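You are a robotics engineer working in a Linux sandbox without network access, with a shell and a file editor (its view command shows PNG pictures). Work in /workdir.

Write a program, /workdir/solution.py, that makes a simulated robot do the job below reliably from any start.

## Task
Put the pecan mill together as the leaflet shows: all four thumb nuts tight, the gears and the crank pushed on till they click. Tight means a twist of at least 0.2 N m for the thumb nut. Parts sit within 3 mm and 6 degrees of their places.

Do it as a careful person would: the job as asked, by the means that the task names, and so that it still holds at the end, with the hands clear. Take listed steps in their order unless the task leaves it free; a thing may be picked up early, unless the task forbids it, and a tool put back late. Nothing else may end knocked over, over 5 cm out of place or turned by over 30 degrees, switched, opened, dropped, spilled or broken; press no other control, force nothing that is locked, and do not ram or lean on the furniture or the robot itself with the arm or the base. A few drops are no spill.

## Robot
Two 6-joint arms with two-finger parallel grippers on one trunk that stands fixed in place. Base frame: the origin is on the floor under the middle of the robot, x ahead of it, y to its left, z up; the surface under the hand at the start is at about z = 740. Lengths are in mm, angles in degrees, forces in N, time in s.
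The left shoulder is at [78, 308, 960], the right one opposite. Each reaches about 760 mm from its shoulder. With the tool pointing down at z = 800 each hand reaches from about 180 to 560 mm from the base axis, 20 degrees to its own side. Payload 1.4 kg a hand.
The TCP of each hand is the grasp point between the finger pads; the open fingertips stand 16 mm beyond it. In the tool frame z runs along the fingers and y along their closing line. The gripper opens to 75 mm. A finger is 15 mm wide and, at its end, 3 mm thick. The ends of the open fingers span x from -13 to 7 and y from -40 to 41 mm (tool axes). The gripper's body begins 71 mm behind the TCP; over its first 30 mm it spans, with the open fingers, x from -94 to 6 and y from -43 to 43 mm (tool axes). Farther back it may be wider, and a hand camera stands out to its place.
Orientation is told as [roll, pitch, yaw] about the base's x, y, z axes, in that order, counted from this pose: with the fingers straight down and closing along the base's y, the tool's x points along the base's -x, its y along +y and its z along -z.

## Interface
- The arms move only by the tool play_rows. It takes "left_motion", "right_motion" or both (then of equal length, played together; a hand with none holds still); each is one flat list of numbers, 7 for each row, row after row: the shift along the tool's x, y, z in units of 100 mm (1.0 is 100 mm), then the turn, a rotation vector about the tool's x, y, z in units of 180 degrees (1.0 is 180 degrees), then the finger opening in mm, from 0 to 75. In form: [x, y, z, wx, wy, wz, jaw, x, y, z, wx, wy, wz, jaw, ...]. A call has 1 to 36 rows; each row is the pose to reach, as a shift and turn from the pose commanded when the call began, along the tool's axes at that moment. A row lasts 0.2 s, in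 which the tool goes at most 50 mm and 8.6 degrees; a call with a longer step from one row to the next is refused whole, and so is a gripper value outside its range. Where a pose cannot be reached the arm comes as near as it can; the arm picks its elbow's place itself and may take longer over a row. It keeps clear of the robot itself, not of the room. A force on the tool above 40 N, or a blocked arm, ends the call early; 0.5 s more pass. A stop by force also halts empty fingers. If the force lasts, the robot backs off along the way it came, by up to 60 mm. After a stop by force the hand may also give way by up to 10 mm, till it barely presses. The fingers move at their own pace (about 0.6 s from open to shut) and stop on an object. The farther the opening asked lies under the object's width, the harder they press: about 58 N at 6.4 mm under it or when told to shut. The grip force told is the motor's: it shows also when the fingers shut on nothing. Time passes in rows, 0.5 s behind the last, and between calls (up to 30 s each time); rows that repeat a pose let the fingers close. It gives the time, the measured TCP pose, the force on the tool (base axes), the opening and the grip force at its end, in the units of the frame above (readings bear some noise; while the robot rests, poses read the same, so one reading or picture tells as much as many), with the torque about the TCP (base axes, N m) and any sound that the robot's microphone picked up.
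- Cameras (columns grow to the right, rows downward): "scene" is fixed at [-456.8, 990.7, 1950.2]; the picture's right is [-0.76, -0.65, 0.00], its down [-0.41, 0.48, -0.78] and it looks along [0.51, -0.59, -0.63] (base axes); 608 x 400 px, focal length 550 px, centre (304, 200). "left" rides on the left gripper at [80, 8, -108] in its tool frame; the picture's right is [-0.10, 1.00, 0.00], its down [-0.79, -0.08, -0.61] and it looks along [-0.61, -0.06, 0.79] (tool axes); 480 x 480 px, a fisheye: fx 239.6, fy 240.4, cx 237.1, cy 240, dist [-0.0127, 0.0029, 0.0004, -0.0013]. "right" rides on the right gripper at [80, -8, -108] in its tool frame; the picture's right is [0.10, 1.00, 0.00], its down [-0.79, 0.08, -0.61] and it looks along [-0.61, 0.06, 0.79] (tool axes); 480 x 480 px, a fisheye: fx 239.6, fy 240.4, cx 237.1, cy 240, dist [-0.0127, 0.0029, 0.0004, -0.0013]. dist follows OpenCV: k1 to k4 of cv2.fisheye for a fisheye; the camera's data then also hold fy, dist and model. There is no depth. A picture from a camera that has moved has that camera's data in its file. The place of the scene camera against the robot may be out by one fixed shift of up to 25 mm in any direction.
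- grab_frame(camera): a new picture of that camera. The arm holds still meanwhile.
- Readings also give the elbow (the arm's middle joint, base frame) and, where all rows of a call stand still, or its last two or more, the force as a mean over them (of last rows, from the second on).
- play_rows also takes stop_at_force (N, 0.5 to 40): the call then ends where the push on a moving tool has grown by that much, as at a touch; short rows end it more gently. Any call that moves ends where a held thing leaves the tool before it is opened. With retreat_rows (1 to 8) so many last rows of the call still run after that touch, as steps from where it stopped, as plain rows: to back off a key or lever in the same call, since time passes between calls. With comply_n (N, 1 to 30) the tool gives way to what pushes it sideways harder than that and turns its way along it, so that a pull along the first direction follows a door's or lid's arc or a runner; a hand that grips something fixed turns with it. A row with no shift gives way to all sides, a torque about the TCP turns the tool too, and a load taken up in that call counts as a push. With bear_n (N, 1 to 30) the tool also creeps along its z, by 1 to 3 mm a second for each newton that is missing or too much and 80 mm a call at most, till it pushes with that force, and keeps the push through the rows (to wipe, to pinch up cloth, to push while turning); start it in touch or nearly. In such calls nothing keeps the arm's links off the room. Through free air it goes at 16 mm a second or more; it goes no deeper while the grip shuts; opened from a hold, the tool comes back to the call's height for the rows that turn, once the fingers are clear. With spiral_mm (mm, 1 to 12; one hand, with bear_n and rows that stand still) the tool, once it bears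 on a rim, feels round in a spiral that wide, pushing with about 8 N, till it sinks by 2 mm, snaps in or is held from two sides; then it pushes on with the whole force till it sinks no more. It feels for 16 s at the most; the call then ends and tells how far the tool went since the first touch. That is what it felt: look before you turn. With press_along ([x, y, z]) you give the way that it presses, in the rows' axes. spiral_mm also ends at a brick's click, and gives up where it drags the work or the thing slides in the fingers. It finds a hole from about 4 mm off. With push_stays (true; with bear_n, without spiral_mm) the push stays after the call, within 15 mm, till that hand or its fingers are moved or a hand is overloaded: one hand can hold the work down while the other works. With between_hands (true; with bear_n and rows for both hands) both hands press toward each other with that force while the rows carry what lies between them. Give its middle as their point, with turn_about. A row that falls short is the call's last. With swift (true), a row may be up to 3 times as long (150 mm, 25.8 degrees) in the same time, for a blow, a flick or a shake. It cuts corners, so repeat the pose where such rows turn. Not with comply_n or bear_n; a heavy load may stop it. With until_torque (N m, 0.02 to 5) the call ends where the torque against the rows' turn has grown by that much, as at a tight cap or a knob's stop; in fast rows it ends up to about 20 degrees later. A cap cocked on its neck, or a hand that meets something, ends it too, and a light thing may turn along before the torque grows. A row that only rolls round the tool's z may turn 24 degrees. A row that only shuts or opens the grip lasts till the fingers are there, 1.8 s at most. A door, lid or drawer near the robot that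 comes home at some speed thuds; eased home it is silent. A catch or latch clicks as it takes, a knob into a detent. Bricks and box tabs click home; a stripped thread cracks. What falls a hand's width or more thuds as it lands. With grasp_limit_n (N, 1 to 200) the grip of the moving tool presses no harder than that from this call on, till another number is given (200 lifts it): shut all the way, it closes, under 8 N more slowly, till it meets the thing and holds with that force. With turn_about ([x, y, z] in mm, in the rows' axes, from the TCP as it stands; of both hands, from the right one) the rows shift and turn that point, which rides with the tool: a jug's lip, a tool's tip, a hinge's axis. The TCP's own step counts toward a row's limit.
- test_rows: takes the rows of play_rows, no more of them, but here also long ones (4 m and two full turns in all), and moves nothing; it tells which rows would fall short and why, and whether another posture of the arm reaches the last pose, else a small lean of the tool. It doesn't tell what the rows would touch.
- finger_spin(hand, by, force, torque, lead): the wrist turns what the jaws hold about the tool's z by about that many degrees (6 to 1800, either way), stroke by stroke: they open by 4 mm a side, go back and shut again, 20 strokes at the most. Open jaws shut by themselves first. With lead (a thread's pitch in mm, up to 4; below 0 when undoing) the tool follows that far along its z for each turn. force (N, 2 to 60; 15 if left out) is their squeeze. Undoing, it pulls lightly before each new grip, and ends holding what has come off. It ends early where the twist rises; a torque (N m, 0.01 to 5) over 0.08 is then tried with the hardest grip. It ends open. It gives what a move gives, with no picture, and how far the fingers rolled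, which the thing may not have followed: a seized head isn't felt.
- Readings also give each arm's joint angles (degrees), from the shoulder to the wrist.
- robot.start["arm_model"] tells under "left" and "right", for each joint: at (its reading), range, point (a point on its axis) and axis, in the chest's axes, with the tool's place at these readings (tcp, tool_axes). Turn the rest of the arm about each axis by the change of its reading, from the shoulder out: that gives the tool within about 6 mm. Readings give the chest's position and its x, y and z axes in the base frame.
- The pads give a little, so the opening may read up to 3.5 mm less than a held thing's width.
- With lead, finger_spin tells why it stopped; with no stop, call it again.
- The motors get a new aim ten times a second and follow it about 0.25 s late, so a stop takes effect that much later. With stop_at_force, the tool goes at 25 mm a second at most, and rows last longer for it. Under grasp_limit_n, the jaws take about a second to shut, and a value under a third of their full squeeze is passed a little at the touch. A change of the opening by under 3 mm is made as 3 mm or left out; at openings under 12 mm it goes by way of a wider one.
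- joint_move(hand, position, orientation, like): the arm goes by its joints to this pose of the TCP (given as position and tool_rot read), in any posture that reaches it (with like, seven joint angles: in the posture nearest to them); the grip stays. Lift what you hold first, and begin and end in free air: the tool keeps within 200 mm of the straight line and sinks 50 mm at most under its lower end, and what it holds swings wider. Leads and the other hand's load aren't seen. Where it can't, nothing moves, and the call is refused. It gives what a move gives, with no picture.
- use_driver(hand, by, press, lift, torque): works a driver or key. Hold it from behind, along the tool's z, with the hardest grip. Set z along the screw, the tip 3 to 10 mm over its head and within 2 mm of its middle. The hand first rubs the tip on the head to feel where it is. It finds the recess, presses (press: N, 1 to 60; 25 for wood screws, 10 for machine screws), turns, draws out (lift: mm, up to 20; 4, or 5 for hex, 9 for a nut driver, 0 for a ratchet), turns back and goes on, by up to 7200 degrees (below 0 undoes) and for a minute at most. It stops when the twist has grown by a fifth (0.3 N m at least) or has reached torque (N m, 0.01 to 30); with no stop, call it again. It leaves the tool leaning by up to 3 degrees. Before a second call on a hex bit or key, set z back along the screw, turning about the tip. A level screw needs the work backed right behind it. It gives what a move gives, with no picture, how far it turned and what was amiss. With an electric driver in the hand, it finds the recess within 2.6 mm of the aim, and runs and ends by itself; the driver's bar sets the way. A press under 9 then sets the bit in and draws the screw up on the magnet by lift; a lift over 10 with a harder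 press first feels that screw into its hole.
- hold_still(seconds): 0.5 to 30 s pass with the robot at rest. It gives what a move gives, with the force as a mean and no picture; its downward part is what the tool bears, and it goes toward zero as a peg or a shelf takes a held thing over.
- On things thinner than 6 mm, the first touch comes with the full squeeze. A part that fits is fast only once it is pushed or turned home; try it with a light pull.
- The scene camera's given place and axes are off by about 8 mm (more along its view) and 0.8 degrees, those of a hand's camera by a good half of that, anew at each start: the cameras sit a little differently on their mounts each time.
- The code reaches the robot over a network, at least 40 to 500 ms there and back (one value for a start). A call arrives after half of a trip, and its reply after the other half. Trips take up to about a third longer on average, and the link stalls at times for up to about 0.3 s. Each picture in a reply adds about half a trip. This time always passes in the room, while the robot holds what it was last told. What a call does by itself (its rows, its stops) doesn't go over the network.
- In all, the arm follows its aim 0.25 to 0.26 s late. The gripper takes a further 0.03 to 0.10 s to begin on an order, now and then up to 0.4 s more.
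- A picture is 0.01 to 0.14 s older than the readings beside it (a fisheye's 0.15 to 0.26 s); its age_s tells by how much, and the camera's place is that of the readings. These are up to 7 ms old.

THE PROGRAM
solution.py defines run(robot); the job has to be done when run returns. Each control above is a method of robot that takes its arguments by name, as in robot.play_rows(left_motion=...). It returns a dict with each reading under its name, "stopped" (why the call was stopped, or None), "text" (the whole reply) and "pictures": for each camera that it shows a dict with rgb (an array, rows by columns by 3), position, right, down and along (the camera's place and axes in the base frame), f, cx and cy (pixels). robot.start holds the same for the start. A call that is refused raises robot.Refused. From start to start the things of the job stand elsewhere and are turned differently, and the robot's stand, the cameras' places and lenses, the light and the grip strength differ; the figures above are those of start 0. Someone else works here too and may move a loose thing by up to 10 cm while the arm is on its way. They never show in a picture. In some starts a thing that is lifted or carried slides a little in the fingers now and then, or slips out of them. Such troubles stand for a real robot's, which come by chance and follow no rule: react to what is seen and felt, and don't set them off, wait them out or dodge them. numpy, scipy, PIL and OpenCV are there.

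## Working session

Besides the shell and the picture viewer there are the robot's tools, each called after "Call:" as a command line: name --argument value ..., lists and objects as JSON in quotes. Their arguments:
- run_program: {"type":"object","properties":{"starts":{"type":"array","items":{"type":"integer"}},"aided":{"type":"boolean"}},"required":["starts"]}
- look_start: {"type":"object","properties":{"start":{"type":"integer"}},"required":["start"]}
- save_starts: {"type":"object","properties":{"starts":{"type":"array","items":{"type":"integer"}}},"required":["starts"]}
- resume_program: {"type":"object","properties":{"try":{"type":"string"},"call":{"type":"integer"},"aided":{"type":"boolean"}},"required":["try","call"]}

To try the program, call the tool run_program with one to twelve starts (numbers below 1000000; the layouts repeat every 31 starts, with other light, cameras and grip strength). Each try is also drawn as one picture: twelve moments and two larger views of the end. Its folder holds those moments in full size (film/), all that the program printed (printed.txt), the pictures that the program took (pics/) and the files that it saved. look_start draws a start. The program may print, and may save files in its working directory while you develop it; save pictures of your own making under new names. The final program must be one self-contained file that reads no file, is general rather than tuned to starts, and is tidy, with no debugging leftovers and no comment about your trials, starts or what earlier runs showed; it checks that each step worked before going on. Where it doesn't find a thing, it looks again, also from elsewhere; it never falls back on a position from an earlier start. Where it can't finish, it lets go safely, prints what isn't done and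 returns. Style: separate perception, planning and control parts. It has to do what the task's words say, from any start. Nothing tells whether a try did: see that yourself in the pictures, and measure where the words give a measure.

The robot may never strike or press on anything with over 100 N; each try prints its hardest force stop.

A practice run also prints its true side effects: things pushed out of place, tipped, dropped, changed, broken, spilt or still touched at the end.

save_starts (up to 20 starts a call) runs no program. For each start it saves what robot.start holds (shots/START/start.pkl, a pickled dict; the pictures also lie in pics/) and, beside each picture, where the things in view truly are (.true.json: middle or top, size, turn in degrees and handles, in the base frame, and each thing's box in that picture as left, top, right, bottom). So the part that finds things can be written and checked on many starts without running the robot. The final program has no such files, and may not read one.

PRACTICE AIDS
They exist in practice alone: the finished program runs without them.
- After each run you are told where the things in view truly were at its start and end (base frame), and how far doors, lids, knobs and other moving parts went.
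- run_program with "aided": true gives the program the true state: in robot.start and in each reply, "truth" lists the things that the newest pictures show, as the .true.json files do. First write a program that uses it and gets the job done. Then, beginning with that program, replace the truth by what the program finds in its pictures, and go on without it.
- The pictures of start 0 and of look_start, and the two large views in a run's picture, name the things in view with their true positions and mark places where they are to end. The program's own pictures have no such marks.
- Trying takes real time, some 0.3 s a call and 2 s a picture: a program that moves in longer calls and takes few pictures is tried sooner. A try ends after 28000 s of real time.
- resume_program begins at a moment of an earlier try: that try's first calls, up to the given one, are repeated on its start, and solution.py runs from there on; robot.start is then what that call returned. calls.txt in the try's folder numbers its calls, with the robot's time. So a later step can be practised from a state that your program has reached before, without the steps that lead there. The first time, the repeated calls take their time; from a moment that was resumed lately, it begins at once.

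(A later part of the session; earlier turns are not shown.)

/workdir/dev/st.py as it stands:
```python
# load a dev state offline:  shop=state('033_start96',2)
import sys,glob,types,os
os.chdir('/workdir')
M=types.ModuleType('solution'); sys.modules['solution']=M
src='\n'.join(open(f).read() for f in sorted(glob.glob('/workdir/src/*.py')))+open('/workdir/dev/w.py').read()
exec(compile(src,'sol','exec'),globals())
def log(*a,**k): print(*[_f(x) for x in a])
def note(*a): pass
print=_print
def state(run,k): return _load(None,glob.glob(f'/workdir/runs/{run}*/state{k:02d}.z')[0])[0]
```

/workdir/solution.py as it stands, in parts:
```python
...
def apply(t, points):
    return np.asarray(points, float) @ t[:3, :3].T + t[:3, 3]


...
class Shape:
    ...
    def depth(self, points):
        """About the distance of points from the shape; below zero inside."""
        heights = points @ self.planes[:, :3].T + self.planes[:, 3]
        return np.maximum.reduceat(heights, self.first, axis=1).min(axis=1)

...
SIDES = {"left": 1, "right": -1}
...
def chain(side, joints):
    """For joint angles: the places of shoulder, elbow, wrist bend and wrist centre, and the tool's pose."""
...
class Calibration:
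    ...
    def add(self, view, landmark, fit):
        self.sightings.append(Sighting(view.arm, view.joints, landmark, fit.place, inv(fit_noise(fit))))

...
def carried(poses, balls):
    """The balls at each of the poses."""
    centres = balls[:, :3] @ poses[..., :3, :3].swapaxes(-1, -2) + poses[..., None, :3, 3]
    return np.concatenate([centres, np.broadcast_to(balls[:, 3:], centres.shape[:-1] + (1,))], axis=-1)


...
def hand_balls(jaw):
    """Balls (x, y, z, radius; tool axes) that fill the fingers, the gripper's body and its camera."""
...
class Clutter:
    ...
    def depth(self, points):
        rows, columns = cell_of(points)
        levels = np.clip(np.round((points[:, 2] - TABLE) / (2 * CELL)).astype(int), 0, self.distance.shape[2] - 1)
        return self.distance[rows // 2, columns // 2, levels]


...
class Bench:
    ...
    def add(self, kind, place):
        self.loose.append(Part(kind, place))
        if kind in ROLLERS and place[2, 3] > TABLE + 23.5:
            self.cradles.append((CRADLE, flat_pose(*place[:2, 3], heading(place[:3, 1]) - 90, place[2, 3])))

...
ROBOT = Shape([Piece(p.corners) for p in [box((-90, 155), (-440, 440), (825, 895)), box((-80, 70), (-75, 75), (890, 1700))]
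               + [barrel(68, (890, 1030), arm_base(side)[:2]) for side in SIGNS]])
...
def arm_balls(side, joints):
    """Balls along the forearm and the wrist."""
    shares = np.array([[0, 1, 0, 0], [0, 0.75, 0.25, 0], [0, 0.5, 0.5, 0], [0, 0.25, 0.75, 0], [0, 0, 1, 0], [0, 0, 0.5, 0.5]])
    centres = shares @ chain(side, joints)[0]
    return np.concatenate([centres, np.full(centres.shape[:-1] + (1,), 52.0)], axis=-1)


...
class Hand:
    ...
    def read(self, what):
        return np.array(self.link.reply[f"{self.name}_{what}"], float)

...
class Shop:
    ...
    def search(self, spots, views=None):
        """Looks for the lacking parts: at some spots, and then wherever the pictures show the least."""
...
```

Call:
run_program --starts '[95,96,97,98,99,100,101,102,103,104,105,106]' --aided true

```text
start 95: the program ran to its end; ended at 318 s after 145 calls; force stops 1, the hardest at 46 N; side effects: none; picture: runs/034_start95/film.png
truly, at the start (base frame, mm): mill frame middle [400.0, 46.0, 824.0], turned -29.0 degrees; catch box middle [327.0, 228.0, 762.0], turned -76.0 degrees; white bearing middle [173.0, 321.0, 752.0], turned -68.0 degrees; blue bearing middle [343.0, 502.0, 757.0], turned 9.0 degrees; white bearing middle [204.0, 468.0, 752.0], turned 25.0 degrees; blue bearing middle [545.0, 416.0, 757.0], turned -87.0 degrees; black roller middle [557.0, 313.0, 769.0], turned -120.0 degrees; silver roller middle [516.0, 258.0, 769.0], turned -120.0 degrees; hopper middle [335.0, -174.0, 770.0], turned -97.0 degrees; finger guard middle [307.0, -453.0, 762.0], turned 123.0 degrees; hopper lid middle [483.0, -433.0, 758.0], turned -41.0 degrees; black gear middle [242.0, -328.0, 750.0], turned -174.0 degrees; brass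 gear middle [342.0, -334.0, 750.0], turned -103.0 degrees; crank middle [190.0, 116.0, 751.0], turned 133.0 degrees; thumb nut middle [226.0, -171.0, 748.0], turned -165.0 degrees; thumb nut middle [243.0, -19.0, 748.0], turned -143.0 degrees
truly, at the end (base frame, mm): mill frame middle [458.0, 62.0, 824.0], turned -73.0 degrees; catch box middle [398.0, 43.0, 770.0], turned -73.0 degrees; white bearing middle [173.0, 321.0, 752.0], turned -68.0 degrees; blue bearing middle [343.0, 502.0, 757.0], turned 9.0 degrees; white bearing middle [204.0, 468.0, 752.0], turned 25.0 degrees; hopper middle [335.0, -174.0, 770.0], turned -97.0 degrees; finger guard middle [307.0, -453.0, 762.0], turned 123.0 degrees; hopper lid middle [483.0, -433.0, 758.0], turned -41.0 degrees; black gear middle [242.0, -328.0, 750.0], turned -174.0 degrees; brass gear middle [342.0, -334.0, 750.0], turned -103.0 degrees; crank middle [190.0, 116.0, 751.0], turned 133.0 degrees; thumb nut middle [226.0, -171.0, 748.0], turned -165.0 degrees; thumb nut middle [243.0, -19.0, 748.0], turned -143.0 degrees; thumb nut middle [218.0, -254.0, 748.0], turned 134.0 degrees; thumb nut middle [489.0, -289.0, 748.0], turned -40.0 degrees; tasting dish middle [260.0, -585.0, 749.0], turned -90.0 degrees
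Giving up: the right arm stopped: out of reach. Not done: sliding the catch box home; putting the white bearing in; putting the white bearing in; putting the bl

start 96: the program ran to its end; ended at 655 s after 251 calls; force stops 0; side effects: none; picture: runs/034_start96/film.png
truly, at the start (base frame, mm): mill frame middle [455.0, 20.0, 824.0], turned -90.0 degrees; catch box middle [343.0, 209.0, 762.0], turned -95.0 degrees; white bearing middle [229.0, 214.0, 752.0], turned -78.0 degrees; blue bearing middle [273.0, 50.0, 757.0], turned -44.0 degrees; white bearing middle [311.0, 116.0, 752.0], turned 179.0 degrees; blue bearing middle [605.0, -31.0, 757.0], turned -165.0 degrees; black roller middle [621.0, 207.0, 769.0], turned -83.0 degrees; silver roller middle [620.0, 139.0, 769.0], turned -83.0 degrees; hopper middle [484.0, -216.0, 770.0], turned -84.0 degrees; finger guard middle [349.0, -438.0, 762.0], turned 10.0 degrees; hopper lid middle [478.0, -435.0, 758.0], turned -168.0 degrees; black gear middle [283.0, -219.0, 750.0], turned -43.0 degrees; brass gear middle [341.0, -343.0, 750.0], turned -104.0 degrees; crank middle [326.0, -54.0, 751.0], turned 123.0 degrees; thumb nut middle [582.0, -133.0, 748.0], turned 173.0 degrees; thumb nut middle [384.0, -182.0, 748.0], turned 93.0 degrees
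truly, at the end (base frame, mm): mill frame middle [456.0, 134.0, 824.0], turned -93.0 degrees; catch box middle [426.0, 136.0, 770.0], turned -94.0 degrees; white bearing middle [229.0, 214.0, 752.0], turned -78.0 degrees; blue bearing middle [245.0, 79.0, 757.0], turned -42.0 degrees; white bearing middle [344.0, -121.0, 752.0], turned -83.0 degrees; blue bearing middle [605.0, -31.0, 757.0], turned -165.0 degrees; black roller middle [621.0, 207.0, 769.0], turned -83.0 degrees; silver roller middle [620.0, 139.0, 769.0], turned -83.0 degrees; hopper middle [484.0, -216.0, 770.0], turned -84.0 degrees; finger guard middle [349.0, -438.0, 762.0], turned 10.0 degrees; hopper lid middle [478.0, -435.0, 758.0], turned -168.0 degrees; black gear middle [283.0, -219.0, 750.0], turned -43.0 degrees; brass gear middle [341.0, -343.0, 750.0], turned -104.0 degrees; crank middle [326.0, -54.0, 751.0], turned 123.0 degrees; thumb nut middle [582.0, -133.0, 748.0], turned 173.0 degrees; thumb nut middle [384.0, -182.0, 748.0], turned 93.0 degrees
Giving up: the right arm stopped: out of reach. Not done: sliding the catch box home; putting the white bearing in; putting the white bearing in; putting the bl

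start 97: the program ran to its end; ended at 575 s after 272 calls; force stops 0; side effects: none; picture: runs/034_start97/film.png
truly, at the start (base frame, mm): mill frame middle [531.0, -6.0, 824.0], turned 175.0 degrees; catch box middle [346.0, 169.0, 762.0], turned -73.0 degrees; white bearing middle [469.0, 161.0, 752.0], turned -22.0 degrees; blue bearing middle [354.0, 72.0, 757.0], turned 170.0 degrees; white bearing middle [358.0, -1.0, 752.0], turned 45.0 degrees; blue bearing middle [389.0, 383.0, 757.0], turned 111.0 degrees; black roller middle [649.0, 268.0, 769.0], turned -107.0 degrees; silver roller middle [621.0, 205.0, 769.0], turned -107.0 degrees; hopper middle [578.0, -195.0, 770.0], turned -90.0 degrees; finger guard middle [316.0, -379.0, 762.0], turned -57.0 degrees; hopper lid middle [540.0, -357.0, 758.0], turned 30.0 degrees; black gear middle [322.0, -153.0, 750.0], turned -13.0 degrees; brass gear middle [376.0, -304.0, 750.0], turned 21.0 degrees; crank middle [260.0, -264.0, 751.0], turned -68.0 degrees; thumb nut middle [421.0, -438.0, 748.0], turned -7.0 degrees; thumb nut middle [453.0, -179.0, 748.0], turned 64.0 degrees
truly, at the end (base frame, mm): mill frame middle [438.0, -3.0, 824.0], turned -122.0 degrees; catch box middle [422.0, 6.0, 770.0], turned -122.0 degrees; white bearing middle [469.0, 161.0, 752.0], turned -22.0 degrees; blue bearing middle [381.0, -140.0, 757.0], turned -61.0 degrees; white bearing middle [286.0, -45.0, 752.0], turned 79.0 degrees; black roller middle [649.0, 268.0, 769.0], turned -107.0 degrees; silver roller middle [621.0, 205.0, 769.0], turned -107.0 degrees; hopper middle [578.0, -195.0, 770.0], turned -90.0 degrees; finger guard middle [316.0, -379.0, 762.0], turned -57.0 degrees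; hopper lid middle [540.0, -357.0, 758.0], turned 30.0 degrees; black gear middle [322.0, -153.0, 750.0], turned -13.0 degrees; brass gear middle [376.0, -304.0, 750.0], turned 21.0 degrees; crank middle [260.0, -264.0, 751.0], turned -68.0 degrees; thumb nut middle [421.0, -438.0, 748.0], turned -7.0 degrees; thumb nut middle [453.0, -179.0, 748.0], turned 64.0 degrees; thumb nut middle [377.0, -228.0, 748.0], turned -46.0 degrees
Giving up: the catch box does not slide home. Not done: sliding the catch box home; putting the white bearing in; putting the white bearing in; putting the blac

start 98: the program ran to its end; ended at 2705 s after 1026 calls; force stops 0; side effects: mill crank is still touched; picture: runs/034_start98/film.png
truly, at the start (base frame, mm): mill frame middle [513.0, 154.0, 824.0], turned 161.0 degrees; catch box middle [298.0, 259.0, 762.0], turned 23.0 degrees; white bearing middle [280.0, 415.0, 758.0], turned -90.0 degrees; blue bearing middle [328.0, 517.0, 757.0], turned -94.0 degrees; white bearing middle [680.0, 389.0, 752.0], turned 103.0 degrees; blue bearing middle [380.0, 542.0, 757.0], turned 87.0 degrees; black roller middle [521.0, 365.0, 769.0], turned -90.0 degrees; silver roller middle [513.0, 297.0, 769.0], turned -90.0 degrees; hopper middle [522.0, -98.0, 770.0], turned -104.0 degrees; finger guard middle [269.0, -357.0, 762.0], turned -84.0 degrees; hopper lid middle [546.0, -326.0, 758.0], turned -32.0 degrees; black gear middle [259.0, -31.0, 750.0], turned 105.0 degrees; brass gear middle [330.0, -37.0, 750.0], turned -146.0 degrees; crank middle [349.0, -166.0, 751.0], turned 12.0 degrees; thumb nut middle [348.0, -251.0, 748.0], turned 115.0 degrees; thumb nut middle [356.0, -391.0, 748.0], turned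 -65.0 degrees
truly, at the end (base frame, mm): mill frame middle [398.0, 144.0, 824.0], turned -164.0 degrees; white bearing middle [413.0, 96.0, 842.0], turned -164.0 degrees; white bearing middle [388.0, 181.0, 842.0], turned -164.0 degrees; blue bearing middle [413.0, 96.0, 872.0], turned 16.0 degrees; black roller middle [418.0, 152.0, 854.0], turned -164.0 degrees; silver roller middle [377.0, 149.0, 854.0], turned -164.0 degrees; hopper middle [400.0, 139.0, 920.0], turned 16.0 degrees; finger guard middle [269.0, -357.0, 762.0], turned -84.0 degrees; hopper lid middle [546.0, -326.0, 758.0], turned -32.0 degrees; black gear middle [402.0, 207.0, 854.0], turned -164.0 degrees; crank middle [373.0, 66.0, 1090.0], turned -116.0 degrees; thumb nut middle [458.0, 202.0, 903.0], turned 45.0 degrees; thumb nut middle [341.0, 76.0, 903.0], turned 20.0 degrees; thumb nut middle [316.0, 161.0, 903.0], turned -134.0 degrees; thumb nut middle [483.0, 117.0, 903.0], turned 126.0 degrees
DEVSTOP

start 99: the program ran to its end; ended at 1790 s after 1174 calls; force stops 0; side effects: none; picture: runs/034_start99/film.png
truly, at the start (base frame, mm): mill frame middle [667.0, 28.0, 824.0], turned 178.0 degrees; catch box middle [517.0, 179.0, 762.0], turned -118.0 degrees; white bearing middle [720.0, 346.0, 752.0], turned -11.0 degrees; blue bearing middle [489.0, 260.0, 757.0], turned 178.0 degrees; white bearing middle [405.0, 72.0, 752.0], turned -52.0 degrees; blue bearing middle [539.0, 435.0, 757.0], turned 144.0 degrees; black roller middle [746.0, 253.0, 769.0], turned -82.0 degrees; silver roller middle [746.0, 184.0, 769.0], turned -82.0 degrees; hopper middle [673.0, -228.0, 770.0], turned -79.0 degrees; finger guard middle [532.0, -464.0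, 762.0], turned 73.0 degrees; hopper lid middle [634.0, -415.0, 758.0], turned 157.0 degrees; black gear middle [432.0, -89.0, 750.0], turned -88.0 degrees; brass gear middle [519.0, -135.0, 750.0], turned -169.0 degrees; crank middle [424.0, -226.0, 751.0], turned -53.0 degrees; thumb nut middle [563.0, -205.0, 748.0], turned 87.0 degrees; thumb nut middle [492.0, -330.0, 748.0], turned -113.0 degrees
truly, at the end (base frame, mm): mill frame middle [464.0, 126.0, 824.0], turned -104.0 degrees; catch box middle [664.0, 458.0, 762.0], turned -40.0 degrees; white bearing middle [720.0, 346.0, 752.0], turned -11.0 degrees; blue bearing middle [489.0, 260.0, 757.0], turned 178.0 degrees; white bearing middle [468.0, -30.0, 752.0], turned -20.0 degrees; blue bearing middle [539.0, 435.0, 757.0], turned 144.0 degrees; black roller middle [746.0, 253.0, 769.0], turned -82.0 degrees; silver roller middle [746.0, 184.0, 769.0], turned -82.0 degrees; hopper middle [673.0, -228.0, 770.0], turned -79.0 degrees; finger guard middle [532.0, -464.0, 762.0], turned 73.0 degrees; hopper lid middle [634.0, -415.0, 758.0], turned 157.0 degrees; black gear middle [432.0, -89.0, 750.0], turned -88.0 degrees; brass gear middle [519.0, -135.0, 750.0], turned -169.0 degrees; crank middle [424.0, -226.0, 751.0], turned -53.0 degrees; thumb nut middle [563.0, -205.0, 748.0], turned 87.0 degrees; thumb nut middle [492.0, -330.0, 748.0], turned -113.0 degrees
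Giving up: the mill does not come to its place. Not done: standing the frame within reach; putting the catch box in; sliding the catch box home; putting the whi

start 100: the program ran to its end; ended at 1299 s after 511 calls; force stops 0; side effects: none; picture: runs/034_start100/film.png
truly, at the start (base frame, mm): mill frame middle [440.0, 85.0, 824.0], turned -179.0 degrees; catch box middle [496.0, 269.0, 762.0], turned -96.0 degrees; white bearing middle [332.0, 424.0, 752.0], turned -93.0 degrees; blue bearing middle [412.0, 519.0, 757.0], turned 144.0 degrees; white bearing middle [310.0, 104.0, 752.0], turned 85.0 degrees; blue bearing middle [378.0, 246.0, 757.0], turned -26.0 degrees; black roller middle [714.0, 317.0, 769.0], turned -120.0 degrees; silver roller middle [672.0, 263.0, 769.0], turned -120.0 degrees; hopper middle [585.0, -86.0, 770.0], turned 163.0 degrees; finger guard middle [365.0, -312.0, 762.0], turned 53.0 degrees; hopper lid middle [526.0, -362.0, 758.0], turned -97.0 degrees; black gear middle [465.0, -219.0, 750.0], turned 65.0 degrees; brass gear middle [406.0, -108.0, 750.0], turned 50.0 degrees; crank middle [345.0, -211.0, 751.0], turned -2.0 degrees; thumb nut middle [661.0, 155.0, 748.0], turned -141.0 degrees; thumb nut middle [635.0, -339.0, 748.0], turned -139.0 degrees
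truly, at the end (base frame, mm): mill frame middle [426.0, 178.0, 824.0], turned 180.0 degrees; white bearing middle [426.0, 129.0, 842.0], turned 179.0 degrees; white bearing middle [457.0, 29.0, 752.0], turned 161.0 degrees; blue bearing middle [347.0, -42.0, 757.0], turned -59.0 degrees; black roller middle [714.0, 317.0, 769.0], turned -120.0 degrees; silver roller middle [672.0, 263.0, 769.0], turned -120.0 degrees; hopper middle [585.0, -86.0, 770.0], turned 163.0 degrees; finger guard middle [365.0, -312.0, 762.0], turned 53.0 degrees; hopper lid middle [526.0, -362.0, 758.0], turned -97.0 degrees; black gear middle [465.0, -219.0, 750.0], turned 65.0 degrees; brass gear middle [406.0, -108.0, 750.0], turned 50.0 degrees; crank middle [345.0, -211.0, 751.0], turned -2.0 degrees; thumb nut middle [584.0, 213.0, 748.0], turned 159.0 degrees; thumb nut middle [635.0, -339.0, 748.0], turned -139.0 degrees; thumb nut middle [397.0, -30.0, 748.0], turned -29.0 degrees; thumb nut middle [439.0, -302.0, 748.0], turned 76.0 degrees
Giving up: the white bearing does not go in. Not done: putting the white bearing in; putting the black roller in; putting the silver roller in; putting the blue

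start 101: the program ran to its end; ended at 709 s after 281 calls; force stops 0; side effects: none; picture: runs/034_start101/film.png
truly, at the start (base frame, mm): mill frame middle [640.0, 110.0, 824.0], turned -81.0 degrees; catch box middle [413.0, 304.0, 762.0], turned 86.0 degrees; white bearing middle [629.0, 448.0, 752.0], turned -75.0 degrees; blue bearing middle [545.0, 326.0, 757.0], turned -178.0 degrees; white bearing middle [480.0, 415.0, 758.0], turned -90.0 degrees; blue bearing middle [488.0, 515.0, 757.0], turned 75.0 degrees; black roller middle [694.0, 358.0, 769.0], turned -84.0 degrees; silver roller middle [692.0, 290.0, 769.0], turned -84.0 degrees; hopper middle [634.0, -132.0, 770.0], turned -87.0 degrees; finger guard middle [418.0, -316.0, 762.0], turned 59.0 degrees; hopper lid middle [672.0, -342.0, 758.0], turned 20.0 degrees; black gear middle [437.0, 217.0, 750.0], turned -69.0 degrees; brass gear middle [488.0, 127.0, 750.0], turned 18.0 degrees; crank middle [392.0, 24.0, 751.0], turned 6.0 degrees; thumb nut middle [361.0, 216.0, 748.0], turned -10.0 degrees; thumb nut middle [429.0, -240.0, 748.0], turned 108.0 degrees
truly, at the end (base frame, mm): mill frame middle [456.0, 73.0, 824.0], turned -74.0 degrees; catch box middle [437.0, 67.0, 770.0], turned -73.0 degrees; white bearing middle [629.0, 448.0, 752.0], turned -75.0 degrees; blue bearing middle [545.0, 326.0, 757.0], turned -178.0 degrees; white bearing middle [480.0, 415.0, 758.0], turned -90.0 degrees; blue bearing middle [488.0, 515.0, 757.0], turned 75.0 degrees; black roller middle [694.0, 358.0, 769.0], turned -84.0 degrees; silver roller middle [692.0, 290.0, 769.0], turned -84.0 degrees; hopper middle [634.0, -132.0, 770.0], turned -87.0 degrees;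 finger guard middle [418.0, -316.0, 762.0], turned 59.0 degrees; hopper lid middle [672.0, -342.0, 758.0], turned 20.0 degrees; black gear middle [437.0, 217.0, 750.0], turned -69.0 degrees; brass gear middle [411.0, -99.0, 750.0], turned 17.0 degrees; crank middle [478.0, -103.0, 751.0], turned -14.0 degrees; thumb nut middle [361.0, 216.0, 748.0], turned -10.0 degrees; thumb nut middle [429.0, -240.0, 748.0], turned 108.0 degrees
Giving up: the right arm stopped: out of reach. Not done: sliding the catch box home; putting the white bearing in; putting the white bearing in; putting the bl

start 102: the program ran to its end; ended at 683 s after 298 calls; force stops 0; side effects: none; picture: runs/034_start102/film.png
truly, at the start (base frame, mm): mill frame middle [534.0, 10.0, 824.0], turned -1.0 degrees; catch box middle [417.0, 168.0, 762.0], turned 94.0 degrees; white bearing middle [530.0, 144.0, 752.0], turned 87.0 degrees; blue bearing middle [551.0, 428.0, 757.0], turned -46.0 degrees; white bearing middle [394.0, 66.0, 752.0], turned -95.0 degrees; blue bearing middle [465.0, 453.0, 757.0], turned 28.0 degrees; black roller middle [684.0, 270.0, 769.0], turned -83.0 degrees; silver roller middle [684.0, 201.0, 769.0], turned -83.0 degrees; hopper middle [594.0, -173.0, 770.0], turned -90.0 degrees; finger guard middle [446.0, -385.0, 762.0], turned -40.0 degrees; hopper lid middle [447.0, -152.0, 758.0], turned -122.0 degrees; black gear middle [456.0, -270.0, 750.0], turned -40.0 degrees; brass gear middle [317.0, 17.0, 750.0], turned 171.0 degrees; crank middle [564.0, -458.0, 751.0], turned 25.0 degrees; thumb nut middle [686.0, 124.0, 748.0], turned -95.0 degrees; thumb nut middle [388.0, -31.0, 748.0], turned 143.0 degrees
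truly, at the end (base frame, mm): mill frame middle [464.0, -117.0, 824.0], turned -92.0 degrees; catch box middle [446.0, -118.0, 770.0], turned -92.0 degrees; white bearing middle [530.0, 144.0, 752.0], turned 87.0 degrees; blue bearing middle [551.0, 428.0, 757.0], turned -46.0 degrees; white bearing middle [394.0, 66.0, 752.0], turned -95.0 degrees; blue bearing middle [465.0, 453.0, 757.0], turned 28.0 degrees; black roller middle [684.0, 270.0, 769.0], turned -83.0 degrees; silver roller middle [684.0, 201.0, 769.0], turned -83.0 degrees; hopper middle [667.0, -191.0, 770.0], turned -102.0 degrees; finger guard middle [446.0, -385.0, 762.0], turned -40.0 degrees; hopper lid middle [529.0, -283.0, 758.0], turned 168.0 degrees; black gear middle [456.0, -270.0, 750.0], turned -40.0 degrees; brass gear middle [317.0, 17.0, 750.0], turned 171.0 degrees; crank middle [564.0, -458.0, 751.0], turned 25.0 degrees; thumb nut middle [686.0, 124.0, 748.0], turned -95.0 degrees; thumb nut middle [322.0, -36.0, 748.0], turned 144.0 degrees
Giving up: the right arm stopped: out of reach. Not done: putting the white bearing in; putting the white bearing in; putting the black roller in; putting the s

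start 103: the program ran to its end; ended at 589 s after 264 calls; force stops 0; side effects: mill idle is still touched; picture: runs/034_start103/film.png
truly, at the start (base frame, mm): mill frame middle [515.0, 170.0, 824.0], turned 11.0 degrees; catch box middle [403.0, 360.0, 762.0], turned 80.0 degrees; white bearing middle [552.0, 438.0, 752.0], turned -6.0 degrees; blue bearing middle [335.0, 221.0, 757.0], turned 47.0 degrees; white bearing middle [275.0, 442.0, 752.0], turned -92.0 degrees; blue bearing middle [542.0, 584.0, 757.0], turned 95.0 degrees; black roller middle [677.0, 420.0, 769.0], turned -104.0 degrees; silver roller middle [652.0, 356.0, 769.0], turned -104.0 degrees; hopper middle [560.0, -74.0, 770.0], turned 98.0 degrees; finger guard middle [304.0, -325.0, 762.0], turned 62.0 degrees; hopper lid middle [529.0, -281.0, 758.0], turned -45.0 degrees; black gear middle [333.0, -87.0, 750.0], turned 30.0 degrees; brass gear middle [282.0, -158.0, 750.0], turned -146.0 degrees; crank middle [445.0, 13.0, 751.0], turned -174.0 degrees; thumb nut middle [354.0, 78.0, 748.0], turned 87.0 degrees; thumb nut middle [405.0, -169.0, 748.0], turned 164.0 degrees
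truly, at the end (base frame, mm): mill frame middle [429.0, 181.0, 824.0], turned -2.0 degrees; catch box middle [427.0, 162.0, 770.0], turned -3.0 degrees; white bearing middle [427.0, 142.0, 842.0], turned -2.0 degrees; blue bearing middle [296.0, 92.0, 757.0], turned -81.0 degrees; white bearing middle [431.0, 230.0, 842.0], turned 179.0 degrees; blue bearing middle [542.0, 584.0, 757.0], turned 95.0 degrees; black roller middle [677.0, 419.0, 804.0], turned -104.0 degrees; silver roller middle [652.0, 356.0, 769.0], turned -104.0 degrees; hopper middle [560.0, -74.0, 770.0], turned 98.0 degrees; finger guard middle [304.0, -325.0, 762.0], turned 62.0 degrees; hopper lid middle [529.0, -281.0, 758.0], turned -45.0 degrees; black gear middle [333.0, -87.0, 750.0], turned 30.0 degrees; brass gear middle [282.0, -158.0, 750.0], turned -146.0 degrees; crank middle [315.0, -6.0, 751.0], turned 25.0 degrees; thumb nut middle [354.0, 78.0, 748.0], turned 87.0 degrees; thumb nut middle [405.0, -169.0, 748.0], turned 164.0 degrees
plan_regrasp(shop.arms, bench, [hand.hold], onward, bench.obstacles() + clutter, -1.0)
  File "solution.py", line 1660, in plan_regrasp
    best = min(best, pla

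start 104: the program ran to its end; ended at 729 s after 275 calls; force stops 0; side effects: none; picture: runs/034_start104/film.png
truly, at the start (base frame, mm): mill frame middle [526.0, -18.0, 824.0], turned -75.0 degrees; catch box middle [307.0, 139.0, 762.0], turned -13.0 degrees; white bearing middle [403.0, -24.0, 752.0], turned 85.0 degrees; blue bearing middle [320.0, -53.0, 757.0], turned 100.0 degrees; white bearing middle [394.0, 78.0, 752.0], turned -93.0 degrees; blue bearing middle [401.0, 354.0, 757.0], turned -29.0 degrees; black roller middle [605.0, 248.0, 769.0], turned -94.0 degrees; silver roller middle [591.0, 181.0, 769.0], turned -94.0 degrees; hopper middle [596.0, -261.0, 770.0], turned -88.0 degrees; finger guard middle [325.0, -311.0, 762.0], turned -79.0 degrees; hopper lid middle [433.0, -278.0, 758.0], turned -153.0 degrees; black gear middle [444.0, -186.0, 750.0], turned -96.0 degrees; brass gear middle [389.0, -576.0, 750.0], turned -52.0 degrees; crank middle [295.0, -227.0, 751.0], turned -35.0 degrees; thumb nut middle [333.0, -151.0, 748.0], turned -120.0 degrees; thumb nut middle [515.0, -525.0, 748.0], turned 38.0 degrees
truly, at the end (base frame, mm): mill frame middle [446.0, 57.0, 824.0], turned -118.0 degrees; catch box middle [430.0, 65.0, 770.0], turned -118.0 degrees; white bearing middle [376.0, -113.0, 752.0], turned 101.0 degrees; blue bearing middle [320.0, -53.0, 757.0], turned 100.0 degrees; white bearing middle [292.0, -84.0, 752.0], turned -77.0 degrees; blue bearing middle [401.0, 354.0, 757.0], turned -29.0 degrees; black roller middle [605.0, 248.0, 769.0], turned -94.0 degrees; silver roller middle [591.0, 181.0, 769.0], turned -94.0 degrees; hopper middle [596.0, -261.0, 770.0], turned -88.0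 degrees; finger guard middle [325.0, -311.0, 762.0], turned -79.0 degrees; hopper lid middle [433.0, -278.0, 758.0], turned -153.0 degrees; black gear middle [444.0, -186.0, 750.0], turned -96.0 degrees; brass gear middle [389.0, -576.0, 750.0], turned -52.0 degrees; crank middle [295.0, -227.0, 751.0], turned -35.0 degrees; thumb nut middle [333.0, -151.0, 748.0], turned -120.0 degrees; thumb nut middle [515.0, -525.0, 748.0], turned 38.0 degrees
Giving up: the catch box does not slide home. Not done: sliding the catch box home; putting the white bearing in; putting the white bearing in; putting the blac

start 105: the program ran to its end; ended at 349 s after 172 calls; force stops 1, the hardest at 40 N; side effects: none; picture: runs/034_start105/film.png
truly, at the start (base frame, mm): mill frame middle [521.0, 165.0, 824.0], turned -161.0 degrees; catch box middle [399.0, 365.0, 762.0], turned -85.0 degrees; white bearing middle [416.0, 578.0, 752.0], turned -86.0 degrees; blue bearing middle [471.0, 286.0, 757.0], turned 1.0 degrees; white bearing middle [679.0, 502.0, 752.0], turned -26.0 degrees; blue bearing middle [295.0, 383.0, 757.0], turned -81.0 degrees; black roller middle [615.0, 395.0, 769.0], turned -65.0 degrees; silver roller middle [636.0, 329.0, 769.0], turned -65.0 degrees; hopper middle [515.0, -88.0, 770.0], turned -84.0 degrees; finger guard middle [528.0, -245.0, 762.0], turned 3.0 degrees; hopper lid middle [395.0, -303.0, 758.0], turned -137.0 degrees; black gear middle [349.0, 10.0, 750.0], turned -165.0 degrees; brass gear middle [293.0, 280.0, 750.0], turned -154.0 degrees; crank middle [328.0, -148.0, 763.0], turned -85.0 degrees; thumb nut middle [411.0, -19.0, 748.0], turned 85.0 degrees; thumb nut middle [646.0, 18.0, 748.0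], turned 30.0 degrees
truly, at the end (base frame, mm): mill frame middle [449.0, 180.0, 824.0], turned -115.0 degrees; catch box middle [393.0, 207.0, 770.0], turned -115.0 degrees; white bearing middle [416.0, 578.0, 752.0], turned -86.0 degrees; blue bearing middle [353.0, 270.0, 757.0], turned 63.0 degrees; white bearing middle [679.0, 502.0, 752.0], turned -26.0 degrees; blue bearing middle [295.0, 383.0, 757.0], turned -81.0 degrees; black roller middle [615.0, 395.0, 769.0], turned -65.0 degrees; silver roller middle [636.0, 329.0, 769.0], turned -65.0 degrees; hopper middle [515.0, -88.0, 770.0], turned -84.0 degrees; finger guard middle [528.0, -245.0, 762.0], turned 3.0 degrees; hopper lid middle [395.0, -303.0, 758.0], turned -137.0 degrees; black gear middle [349.0, 10.0, 750.0], turned -165.0 degrees; brass gear middle [293.0, 280.0, 750.0], turned -154.0 degrees; crank middle [328.0, -148.0, 763.0], turned -85.0 degrees; thumb nut middle [411.0, -19.0, 748.0], turned 85.0 degrees; thumb nut middle [646.0, 18.0, 748.0], turned 30.0 degrees
Giving up: the left arm stopped: out of reach. Not done: sliding the catch box home; putting the white bearing in; putting the white bearing in; putting the bla

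start 106: the program ran to its end; ended at 402 s after 152 calls; force stops 0; side effects: none; picture: runs/034_start106/film.png
truly, at the start (base frame, mm): mill frame middle [503.0, 101.0, 824.0], turned -92.0 degrees; catch box middle [409.0, 279.0, 762.0], turned 84.0 degrees; white bearing middle [451.0, 537.0, 752.0], turned -77.0 degrees; blue bearing middle [668.0, 392.0, 757.0], turned -146.0 degrees; white bearing middle [437.0, 402.0, 758.0], turned -88.0 degrees; blue bearing middle [602.0, 499.0, 757.0], turned 91.0 degrees; black roller middle [719.0, 288.0, 769.0], turned -73.0 degrees; silver roller middle [730.0, 220.0, 769.0], turned -73.0 degrees; hopper middle [593.0, -171.0, 770.0], turned -84.0 degrees; finger guard middle [335.0, -264.0, 762.0], turned -39.0 degrees; hopper lid middle [432.0, -384.0, 758.0], turned -138.0 degrees; black gear middle [372.0, 100.0, 750.0], turned -151.0 degrees; brass gear middle [409.0, -241.0, 750.0], turned 90.0 degrees; crank middle [374.0, -65.0, 751.0], turned -34.0 degrees; thumb nut middle [379.0, 184.0, 748.0], turned -14.0 degrees; thumb nut middle [628.0, 83.0, 748.0], turned 8.0 degrees
truly, at the end (base frame, mm): mill frame middle [494.0, 105.0, 824.0], turned -89.0 degrees; catch box middle [435.0, 108.0, 770.0], turned -94.0 degrees; white bearing middle [451.0, 537.0, 752.0], turned -77.0 degrees; blue bearing middle [668.0, 392.0, 757.0], turned -146.0 degrees; white bearing middle [437.0, 402.0, 758.0], turned -88.0 degrees; blue bearing middle [602.0, 499.0, 757.0], turned 91.0 degrees; black roller middle [719.0, 288.0, 769.0], turned -73.0 degrees; silver roller middle [730.0, 220.0, 769.0], turned -73.0 degrees; hopper middle [593.0, -171.0, 770.0], turned -84.0 degrees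; finger guard middle [335.0, -264.0, 762.0], turned -39.0 degrees; hopper lid middle [432.0, -384.0, 758.0], turned -138.0 degrees; black gear middle [362.0, 8.0, 750.0], turned -120.0 degrees; brass gear middle [409.0, -241.0, 750.0], turned 90.0 degrees; crank middle [374.0, -65.0, 751.0], turned -34.0 degrees; thumb nut middle [379.0, 184.0, 748.0], turned -14.0 degrees; thumb nut middle [517.0, -43.0, 748.0], turned 96.0 degrees
Giving up: the right arm stopped: out of reach. Not done: sliding the catch box home; putting the white bearing in; putting the white bearing in; putting the bl
```

```bash
cd /workdir; for s in 95 96 97 99 100 101 102 103 104 105 106; do echo == $s; grep -E "TROUBLE|STOP|CRASH|Error" runs/034_start$s/log.txt | cut -c1-330 | awk '{k=$0; sub(/^ *[0-9]+ /,"",k); k=substr(k,1,40); if(c[k]++<1) print}'; done
```

```text
== 95
   86   STOP left at [33.2 -51.0 148.5 29.1 85.2 -2.9] rows [44.9 -17.5 123.9 41.9 95.9 -99.2] [32.0 -52.2 151.4 31.1 83.6 -5.5] [left hand out of reach, approached as far as the arm can: row 26 (row 26: the arm would meet the robot's body; short by 7.0 mm and 1.0 degrees)]
  213 TROUBLE the catch box is not where it was @put_in>fetch>take>close_in
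  244   STOP left at [8.6 16.3 129.2 30.1 83.6 -70.0] rows [8.6 21.4 130.9 24.6 80.2 -70.7] [8.6 21.4 130.9 24.6 80.2 -70.7] [stops so far: 1, the hardest at 46 N stopped in row 1 (left hand): the force on the tool passed its limit at 46 N (the readings are from after the stop); the commanded pose is now the measured one]
  244 TROUBLE the left arm stopped: stopped in row 1 (left hand): the force on the tool passed its limit at 46 N (the readings are from after the stop); the commanded pose is now the measured one @put_in>fetch>take>close_in>grip>play
  306   STOP right at [51.5 25.4 138.4 -31.4 98.6 41.7] rows [-40.4 1.6 106.9 65.0 90.9 -12.0] [52.3 27.6 138.4 -31.4 99.6 42.1] [right hand out of reach, approached as far as the arm can: row 25 (row 25: the arm would meet the robot's body; short by 7.0 mm and 1.0 degrees) stops so far: 1, the hardest at 46 N]
  306 TROUBLE the right arm stopped: out of reach @slide_box_home>close_in>go>travel>follow>play
  307   STOP right at [51.5 25.4 138.4 -31.5 98.6 41.7] rows [51.9 23.2 139.8 -30.4 99.2 42.3] [52.6 16.9 143.2 -27.5 99.7 42.8] [right hand out of reach, approached as far as the arm can: row 1 (row 1: the arm would meet the robot's body; short by 10.0 mm and 0.0 degrees) stops so far: 1, the hardest at 46 N]
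  309   STOP right at [51.5 25.4 138.5 -31.5 98.6 41.7] rows [51.8 23.5 139.6 -30.5 99.2 42.3] [52.6 16.9 143.2 -27.5 99.7 42.8] [right hand out of reach, approached as far as the arm can: row 1 (row 1: the arm would meet the robot's body; short by 8.0 mm and 0.0 degrees) stops so far: 1, the hardest at 46 N]
== 96
  638   STOP right at [64.5 48.3 96.1 -0.7 130.6 64.9] rows [64.2 49.2 95.6 0.2 130.4 65.1] [64.6 47.6 96.8 -0.2 131.2 64.3] [stopped in row 33 (right hand): the held thing left the tool; the commanded pose is now the measured one]
  643   STOP right at [67.9 42.5 100.7 3.3 132.9 68.9] rows [65.1 46.8 97.2 0.3 131.4 65.8] [69.1 40.1 102.0 5.1 133.8 70.1] [right hand out of reach, approached as far as the arm can: row 8 (row 8: the arm would meet the robot's body; short by 5.0 mm and 0.0 degrees)]
  643 TROUBLE the right arm stopped: out of reach @slide_box_home>withdraw>glide>follow>play
  647   STOP right at [67.9 42.5 100.7 3.2 132.8 68.9] rows [68.5 41.1 101.5 4.4 133.6 69.9] [70.9 37.6 103.5 7.9 134.9 72.6] [right hand out of reach, approached as far as the arm can: row 1 (row 1: the arm would meet the robot's body; short by 8.0 mm and 0.0 degrees)]
  648   STOP right at [67.9 42.5 100.8 3.2 132.8 68.9] rows [68.5 41.1 101.6 4.3 133.6 69.8] [70.9 37.6 103.6 7.8 134.9 72.5] [right hand out of reach, approached as far as the arm can: row 1 (row 1: the arm would meet the robot's body; short by 8.0 mm and 0.0 degrees)]
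== 97
  301 TROUBLE the catch box has slid in the fingers @put_in>insert>take_aim
  391 TROUBLE the catch box does not slide home @slide_box_home
  402 TROUBLE the catch box is not where it was @slide_box_home>close_in
== 99
  540 TROUBLE the mill does not come to its place @stand_mill
== 100
  658 TROUBLE the white bearing does not go in @put_in>insert
== 101
  300   STOP left at [32.0 20.6 104.1 23.3 121.3 35.6] rows [35.5 24.7 106.0 36.7 104.4 31.7] [36.1 23.8 107.2 36.2 105.1 32.5] [stops so far: 1 stopped in row 6 (left hand): the arm was blocked; the commanded pose is now the measured one]
  306 TROUBLE the left arm stopped: stopped in row 6 (left hand): the arm was blocked; the commanded pose is now the measured one @stand_mill>drag>lean>play
  324 TROUBLE the mill is not where it was @stand_mill>drag>grasp_mill>look_at_mill
  690   STOP right at [54.4 38.1 118.5 -18.3 115.2 26.4] rows [54.5 38.1 120.2 -19.1 115.0 26.5] [53.8 38.9 118.6 -18.6 114.5 26.0] [stops so far: 1 stopped in row 5 (right hand): the held thing left the tool; the commanded pose is now the measured one]
  696 TROUBLE the right arm stopped: stopped in row 5 (right hand): the held thing left the tool; the commanded pose is now the measured one @slide_box_home>feel_in>glide>follow>play
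  698   STOP right at [59.8 23.4 128.8 -11.8 119.6 31.1] rows [58.7 26.2 127.0 -13.0 118.6 30.2] [60.7 21.4 129.7 -9.9 120.0 31.9] [right hand out of reach, approached as far as the arm can: row 5 (row 5: the arm would meet the robot's body; short by 6.0 mm and 0.0 degrees) stops so far: 1]
  698 TROUBLE the right arm stopped: out of reach @recover>withdraw>glide>follow>play
  700   STOP right at [59.8 23.4 128.8 -11.7 119.7 31.2] rows [60.5 21.4 129.8 -10.5 120.5 32.1] [62.7 16.6 131.9 -6.7 122.0 34.0] [right hand out of reach, approached as far as the arm can: row 1 (row 1: the arm would meet the robot's body; short by 9.0 mm and 0.0 degrees) stops so far: 1]
  702   STOP right at [59.8 23.3 128.8 -11.7 119.7 31.2] rows [60.4 21.6 129.7 -10.5 120.5 32.0] [62.7 16.6 131.9 -6.6 122.0 34.1] [right hand out of reach, approached as far as the arm can: row 1 (row 1: the arm would meet the robot's body; short by 9.0 mm and 0.0 degrees) stops so far: 1]
== 102
  233 TROUBLE the thumb nut is not where it was @stand_mill>move_aside>take>close_in
  499 TROUBLE the catch box is not where it was @put_in>fetch>take>close_in
  669 TROUBLE no hand can bring the white bearing to its place @put_in>fetch
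  674   STOP right at [56.4 20.4 129.2 13.5 143.2 36.9] rows [55.7 21.0 128.9 11.8 141.5 35.5] [59.1 18.1 128.1 19.2 142.6 40.4] [right hand out of reach, approached as far as the arm can: row 4 (row 4: the arm would meet the robot's body; short by 6.0 mm and 0.0 degrees)]
  674 TROUBLE the right arm stopped: out of reach @recover>withdraw>glide>follow>play
  676   STOP right at [56.4 20.4 129.2 13.6 143.2 36.9] rows [57.5 19.0 128.6 15.9 143.9 38.6] [61.0 16.6 127.3 23.9 145.1 44.0] [right hand out of reach, approached as far as the arm can: row 1 (row 1: the arm would meet the robot's body; short by 10.0 mm and 1.0 degrees)]
== 103
  253 TROUBLE the thumb nut is not where it was @stand_mill>move_aside>take>close_in
  575 TROUBLE the black roller lies a little elsewhere @put_in>fetch>take>close_in
  589 CRASH Traceback (most recent call last):
AttributeError: 'Hold' object has no attribute '_replace'
== 104
  489 TROUBLE the catch box does not slide home @slide_box_home
  520   STOP left at [14.8 36.2 147.8 -55.3 52.8 20.6] rows [16.0 36.3 147.6 -59.3 55.2 20.9] [15.3 35.0 147.5 -58.4 54.8 20.9] [stopped in row 30 (left hand): the held thing left the tool; the commanded pose is now the measured one]
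  526 TROUBLE the left arm stopped: stopped in row 30 (left hand): the held thing left the tool; the commanded pose is now the measured one @slide_box_home>feel_in>circle_about>follow>play
== 105
  335   STOP left at [49.2 18.2 135.6 -38.8 142.4 27.6] rows [47.0 6.1 109.9 -10.2 131.0 15.7] [50.6 26.7 143.8 -12.3 136.1 27.9] [left hand out of reach, approached as far as the arm can: row 21 (row 21: the arm would meet the robot's body; short by 5.0 mm and 1.0 degrees)]
  335 TROUBLE the left arm stopped: out of reach @slide_box_home>close_in>go>travel>follow>play
  338   STOP left at [49.2 18.2 135.6 -38.9 142.6 27.6] rows [50.2 16.6 136.7 -37.8 143.8 28.6] [53.7 13.2 139.1 -34.8 147.0 30.9] [left hand out of reach, approached as far as the arm can: row 1 (row 1: the arm would meet the robot's body; short by 8.0 mm and 0.0 degrees)]
  339   STOP left at [49.2 18.2 135.7 -38.9 142.5 27.6] rows [50.1 16.8 136.6 -38.0 143.7 28.4] [53.7 13.2 139.1 -34.9 147.0 30.8] [left hand out of reach, approached as far as the arm can: row 1 (row 1: the arm would meet the robot's body; short by 7.0 mm and 0.0 degrees)]
  342   STOP left at [22.8 21.1 116.9 31.2 131.1 -6.0] rows [49.2 14.4 133.8 -34.0 142.5 27.6] [-45.2 -0.7 104.6 70.5 89.5 -15.4] [stops so far: 1, the hardest at 40 N stopped in row 13 (left hand): the force on the tool passed its limit at 40 N (the readings are from after the stop); the commanded pose is now the measured one]
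  342 TROUBLE the left arm stopped: stopped in row 13 (left hand): the force on the tool passed its limit at 40 N (the readings are from after the stop); the commanded pose is now the measured one @clear_away>park>go>travel>follow>play
== 106
  390 TROUBLE the catch box is not where it was @slide_box_home>close_in
  391   STOP right at [67.1 45.8 94.0 21.1 134.9 57.4] rows [65.8 46.2 93.2 18.4 134.4 55.3] [68.1 43.7 94.3 23.0 135.6 58.6] [right hand out of reach, approached as far as the arm can: row 4 (row 4: the arm would meet the robot's body; short by 3.0 mm and 0.0 degrees)]
  391 TROUBLE the right arm stopped: out of reach @recover>withdraw>glide>follow>play
  394   STOP right at [67.2 45.8 93.9 21.1 134.9 57.4] rows [67.9 44.5 94.0 22.8 135.5 58.7] [70.3 42.3 93.3 27.8 136.2 62.1] [right hand out of reach, approached as far as the arm can: row 1 (row 1: the arm would meet the robot's body; short by 10.0 mm and 1.0 degrees)]
  396   STOP right at [67.2 45.8 93.9 21.2 134.9 57.4] rows [67.9 44.6 94.0 22.6 135.5 58.5] [70.3 42.3 93.3 27.8 136.2 62.1] [right hand out of reach, approached as far as the arm can: row 1 (row 1: the arm would meet the robot's body; short by 10.0 mm and 1.0 degrees)]
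```

```bash
cd /workdir; ls -l --time-style=full-iso runs/034_start*/log.txt runs/034_start95/solution.py | awk '{print $7,$9}' | tr '\n' ' '; cat > /tmp/a.py <<'E'
exec(open('/workdir/dev/st.py').read())
import re
seen=set()
for f in sorted(glob.glob('runs/034*/log.txt')):
    for l in open(f):
        m=re.search(r'STOP (\w+) at \[([^\]]*)\].*would meet (.{18})',l)
        if m:
            j=np.array(m[2].split(),float); k=tuple(np.round(j/3))
            if k in seen: continue
            seen.add(k); side=SIDES[m[1]]; links,T=chain(side,j)
            ab=arm_balls(side,j); hb=carried(T,hand_balls(20))
            da=ROBOT.depth(ab[:,:3])-52; dh=ROBOT.depth(hb[:,:3])-hb[:,3]
            print(f[9:17],m[1],'elbow',links[1].round(),'bend',links[2].round(),'wrist',links[3].round(),'tcp',T[:3,3].round(),'cam',apply(T,(80,0,-108)).round(),'\n    arm',da.round(),'hand',dh.min().round(),hand_balls(20)[dh.argmin()],hb[dh.argmin(),:3].round())
E
python3 /tmp/a.py
```

```text
16:04:15.192671762 runs/034_start100/log.txt 15:55:12.836645834 runs/034_start101/log.txt 15:54:32.568643909 runs/034_start102/log.txt 15:53:53.619528284 runs/034_start103/log.txt 15:55:29.960646653 runs/034_start104/log.txt 15:49:32.668629572 runs/034_start105/log.txt 15:50:11.524631430 runs/034_start106/log.txt 15:49:30.080629448 runs/034_start95/log.txt 15:42:59.062189769 runs/034_start95/solution.py 15:54:25.428643568 runs/034_start96/log.txt 15:54:02.128642454 runs/034_start97/log.txt 16:41:14.756777871 runs/034_start98/log.txt 16:09:39.265705045 runs/034_start99/log.txt start101 right elbow [ 123. -192. 1202.] bend [ 207.  -47. 1014.] wrist [231.  -7. 957.] tcp [320.  23. 813.] cam [192. -19. 826.] 
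    arm [65. 29. 43. 64. 67. 38.] hand 13.0 [  80.    8. -108.   22.] [190. -11. 826.]
start102 right elbow [ 122. -207. 1207.] bend [ 219.  -60. 1026.] wrist [231. -42. 956.] tcp [ 329. -106.  830.] cam [ 195. -100.  837.] 
    arm [80. 43. 49. 73. 79. 44.] hand 18.0 [  80.   -8. -108.   22.] [ 195. -107.  840.]
start102 right elbow [ 122. -207. 1207.] bend [ 219.  -60. 1026.] wrist [231. -43. 956.] tcp [ 329. -106.  830.] cam [ 195. -100.  837.] 
    arm [80. 43. 49. 73. 79. 44.] hand 18.0 [  80.   -8. -108.   22.] [ 195. -107.  840.]
start105 left elbow [ 127.  222. 1211.] bend [ 233.  100. 1017.] wrist [277.  49. 986.] tcp [426.  59. 901.] cam [302.  36. 852.] 
    arm [95. 65. 58. 84. 70. 55.] hand 84.0 [ -44.    0. -166.   38.] [277.  49. 986.]
start105 left elbow [ 127.  222. 1211.] bend [ 233.  100. 1017.] wrist [277.  49. 986.] tcp [426.  59. 901.] cam [303.  36. 852.] 
    arm [95. 65. 58. 84. 70. 55.] hand 84.0 [ -44.    0. -166.   38.] [277.  49. 986.]
start106 right elbow [ 141. -107. 1144.] bend [221.  81. 996.] wrist [230. 103. 926.] tcp [324.  90. 782.] cam [190.  92. 795.] 
    arm [19. 39. 59. 79. 49. 19.] hand 13.0 [  80.   -8. -108.   22.] [190.  84. 796.]
start95/ left elbow [ -95.  401. 1126.] bend [ 115.  264. 1154.] wrist [ 165.  232. 1110.] tcp [248. 163. 976.] cam [143. 248. 975.] 
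    arm [64. 51. 58. 65. 72. 50.] hand 9.0 [  80.   -8. -108.   22.] [138. 241. 975.]
start95/ right elbow [ 143. -196. 1198.] bend [221. -97. 980.] wrist [255. -54. 930.] tcp [316.  28. 792.] cam [192. -18. 815.] 
    arm [69. 44. 60. 80. 33. 31.] hand 13.0 [  80.    8. -108.   22.] [190. -11. 818.]
start96/ right elbow [ 135. -116. 1155.] bend [208.  64. 994.] wrist [223. 102. 933.] tcp [326. 135. 799.] cam [193. 147. 807.] 
    arm [13. 31. 49. 68. 47. 17.] hand 15.0 [  80.   -8. -108.   22.] [192. 139. 804.]
```

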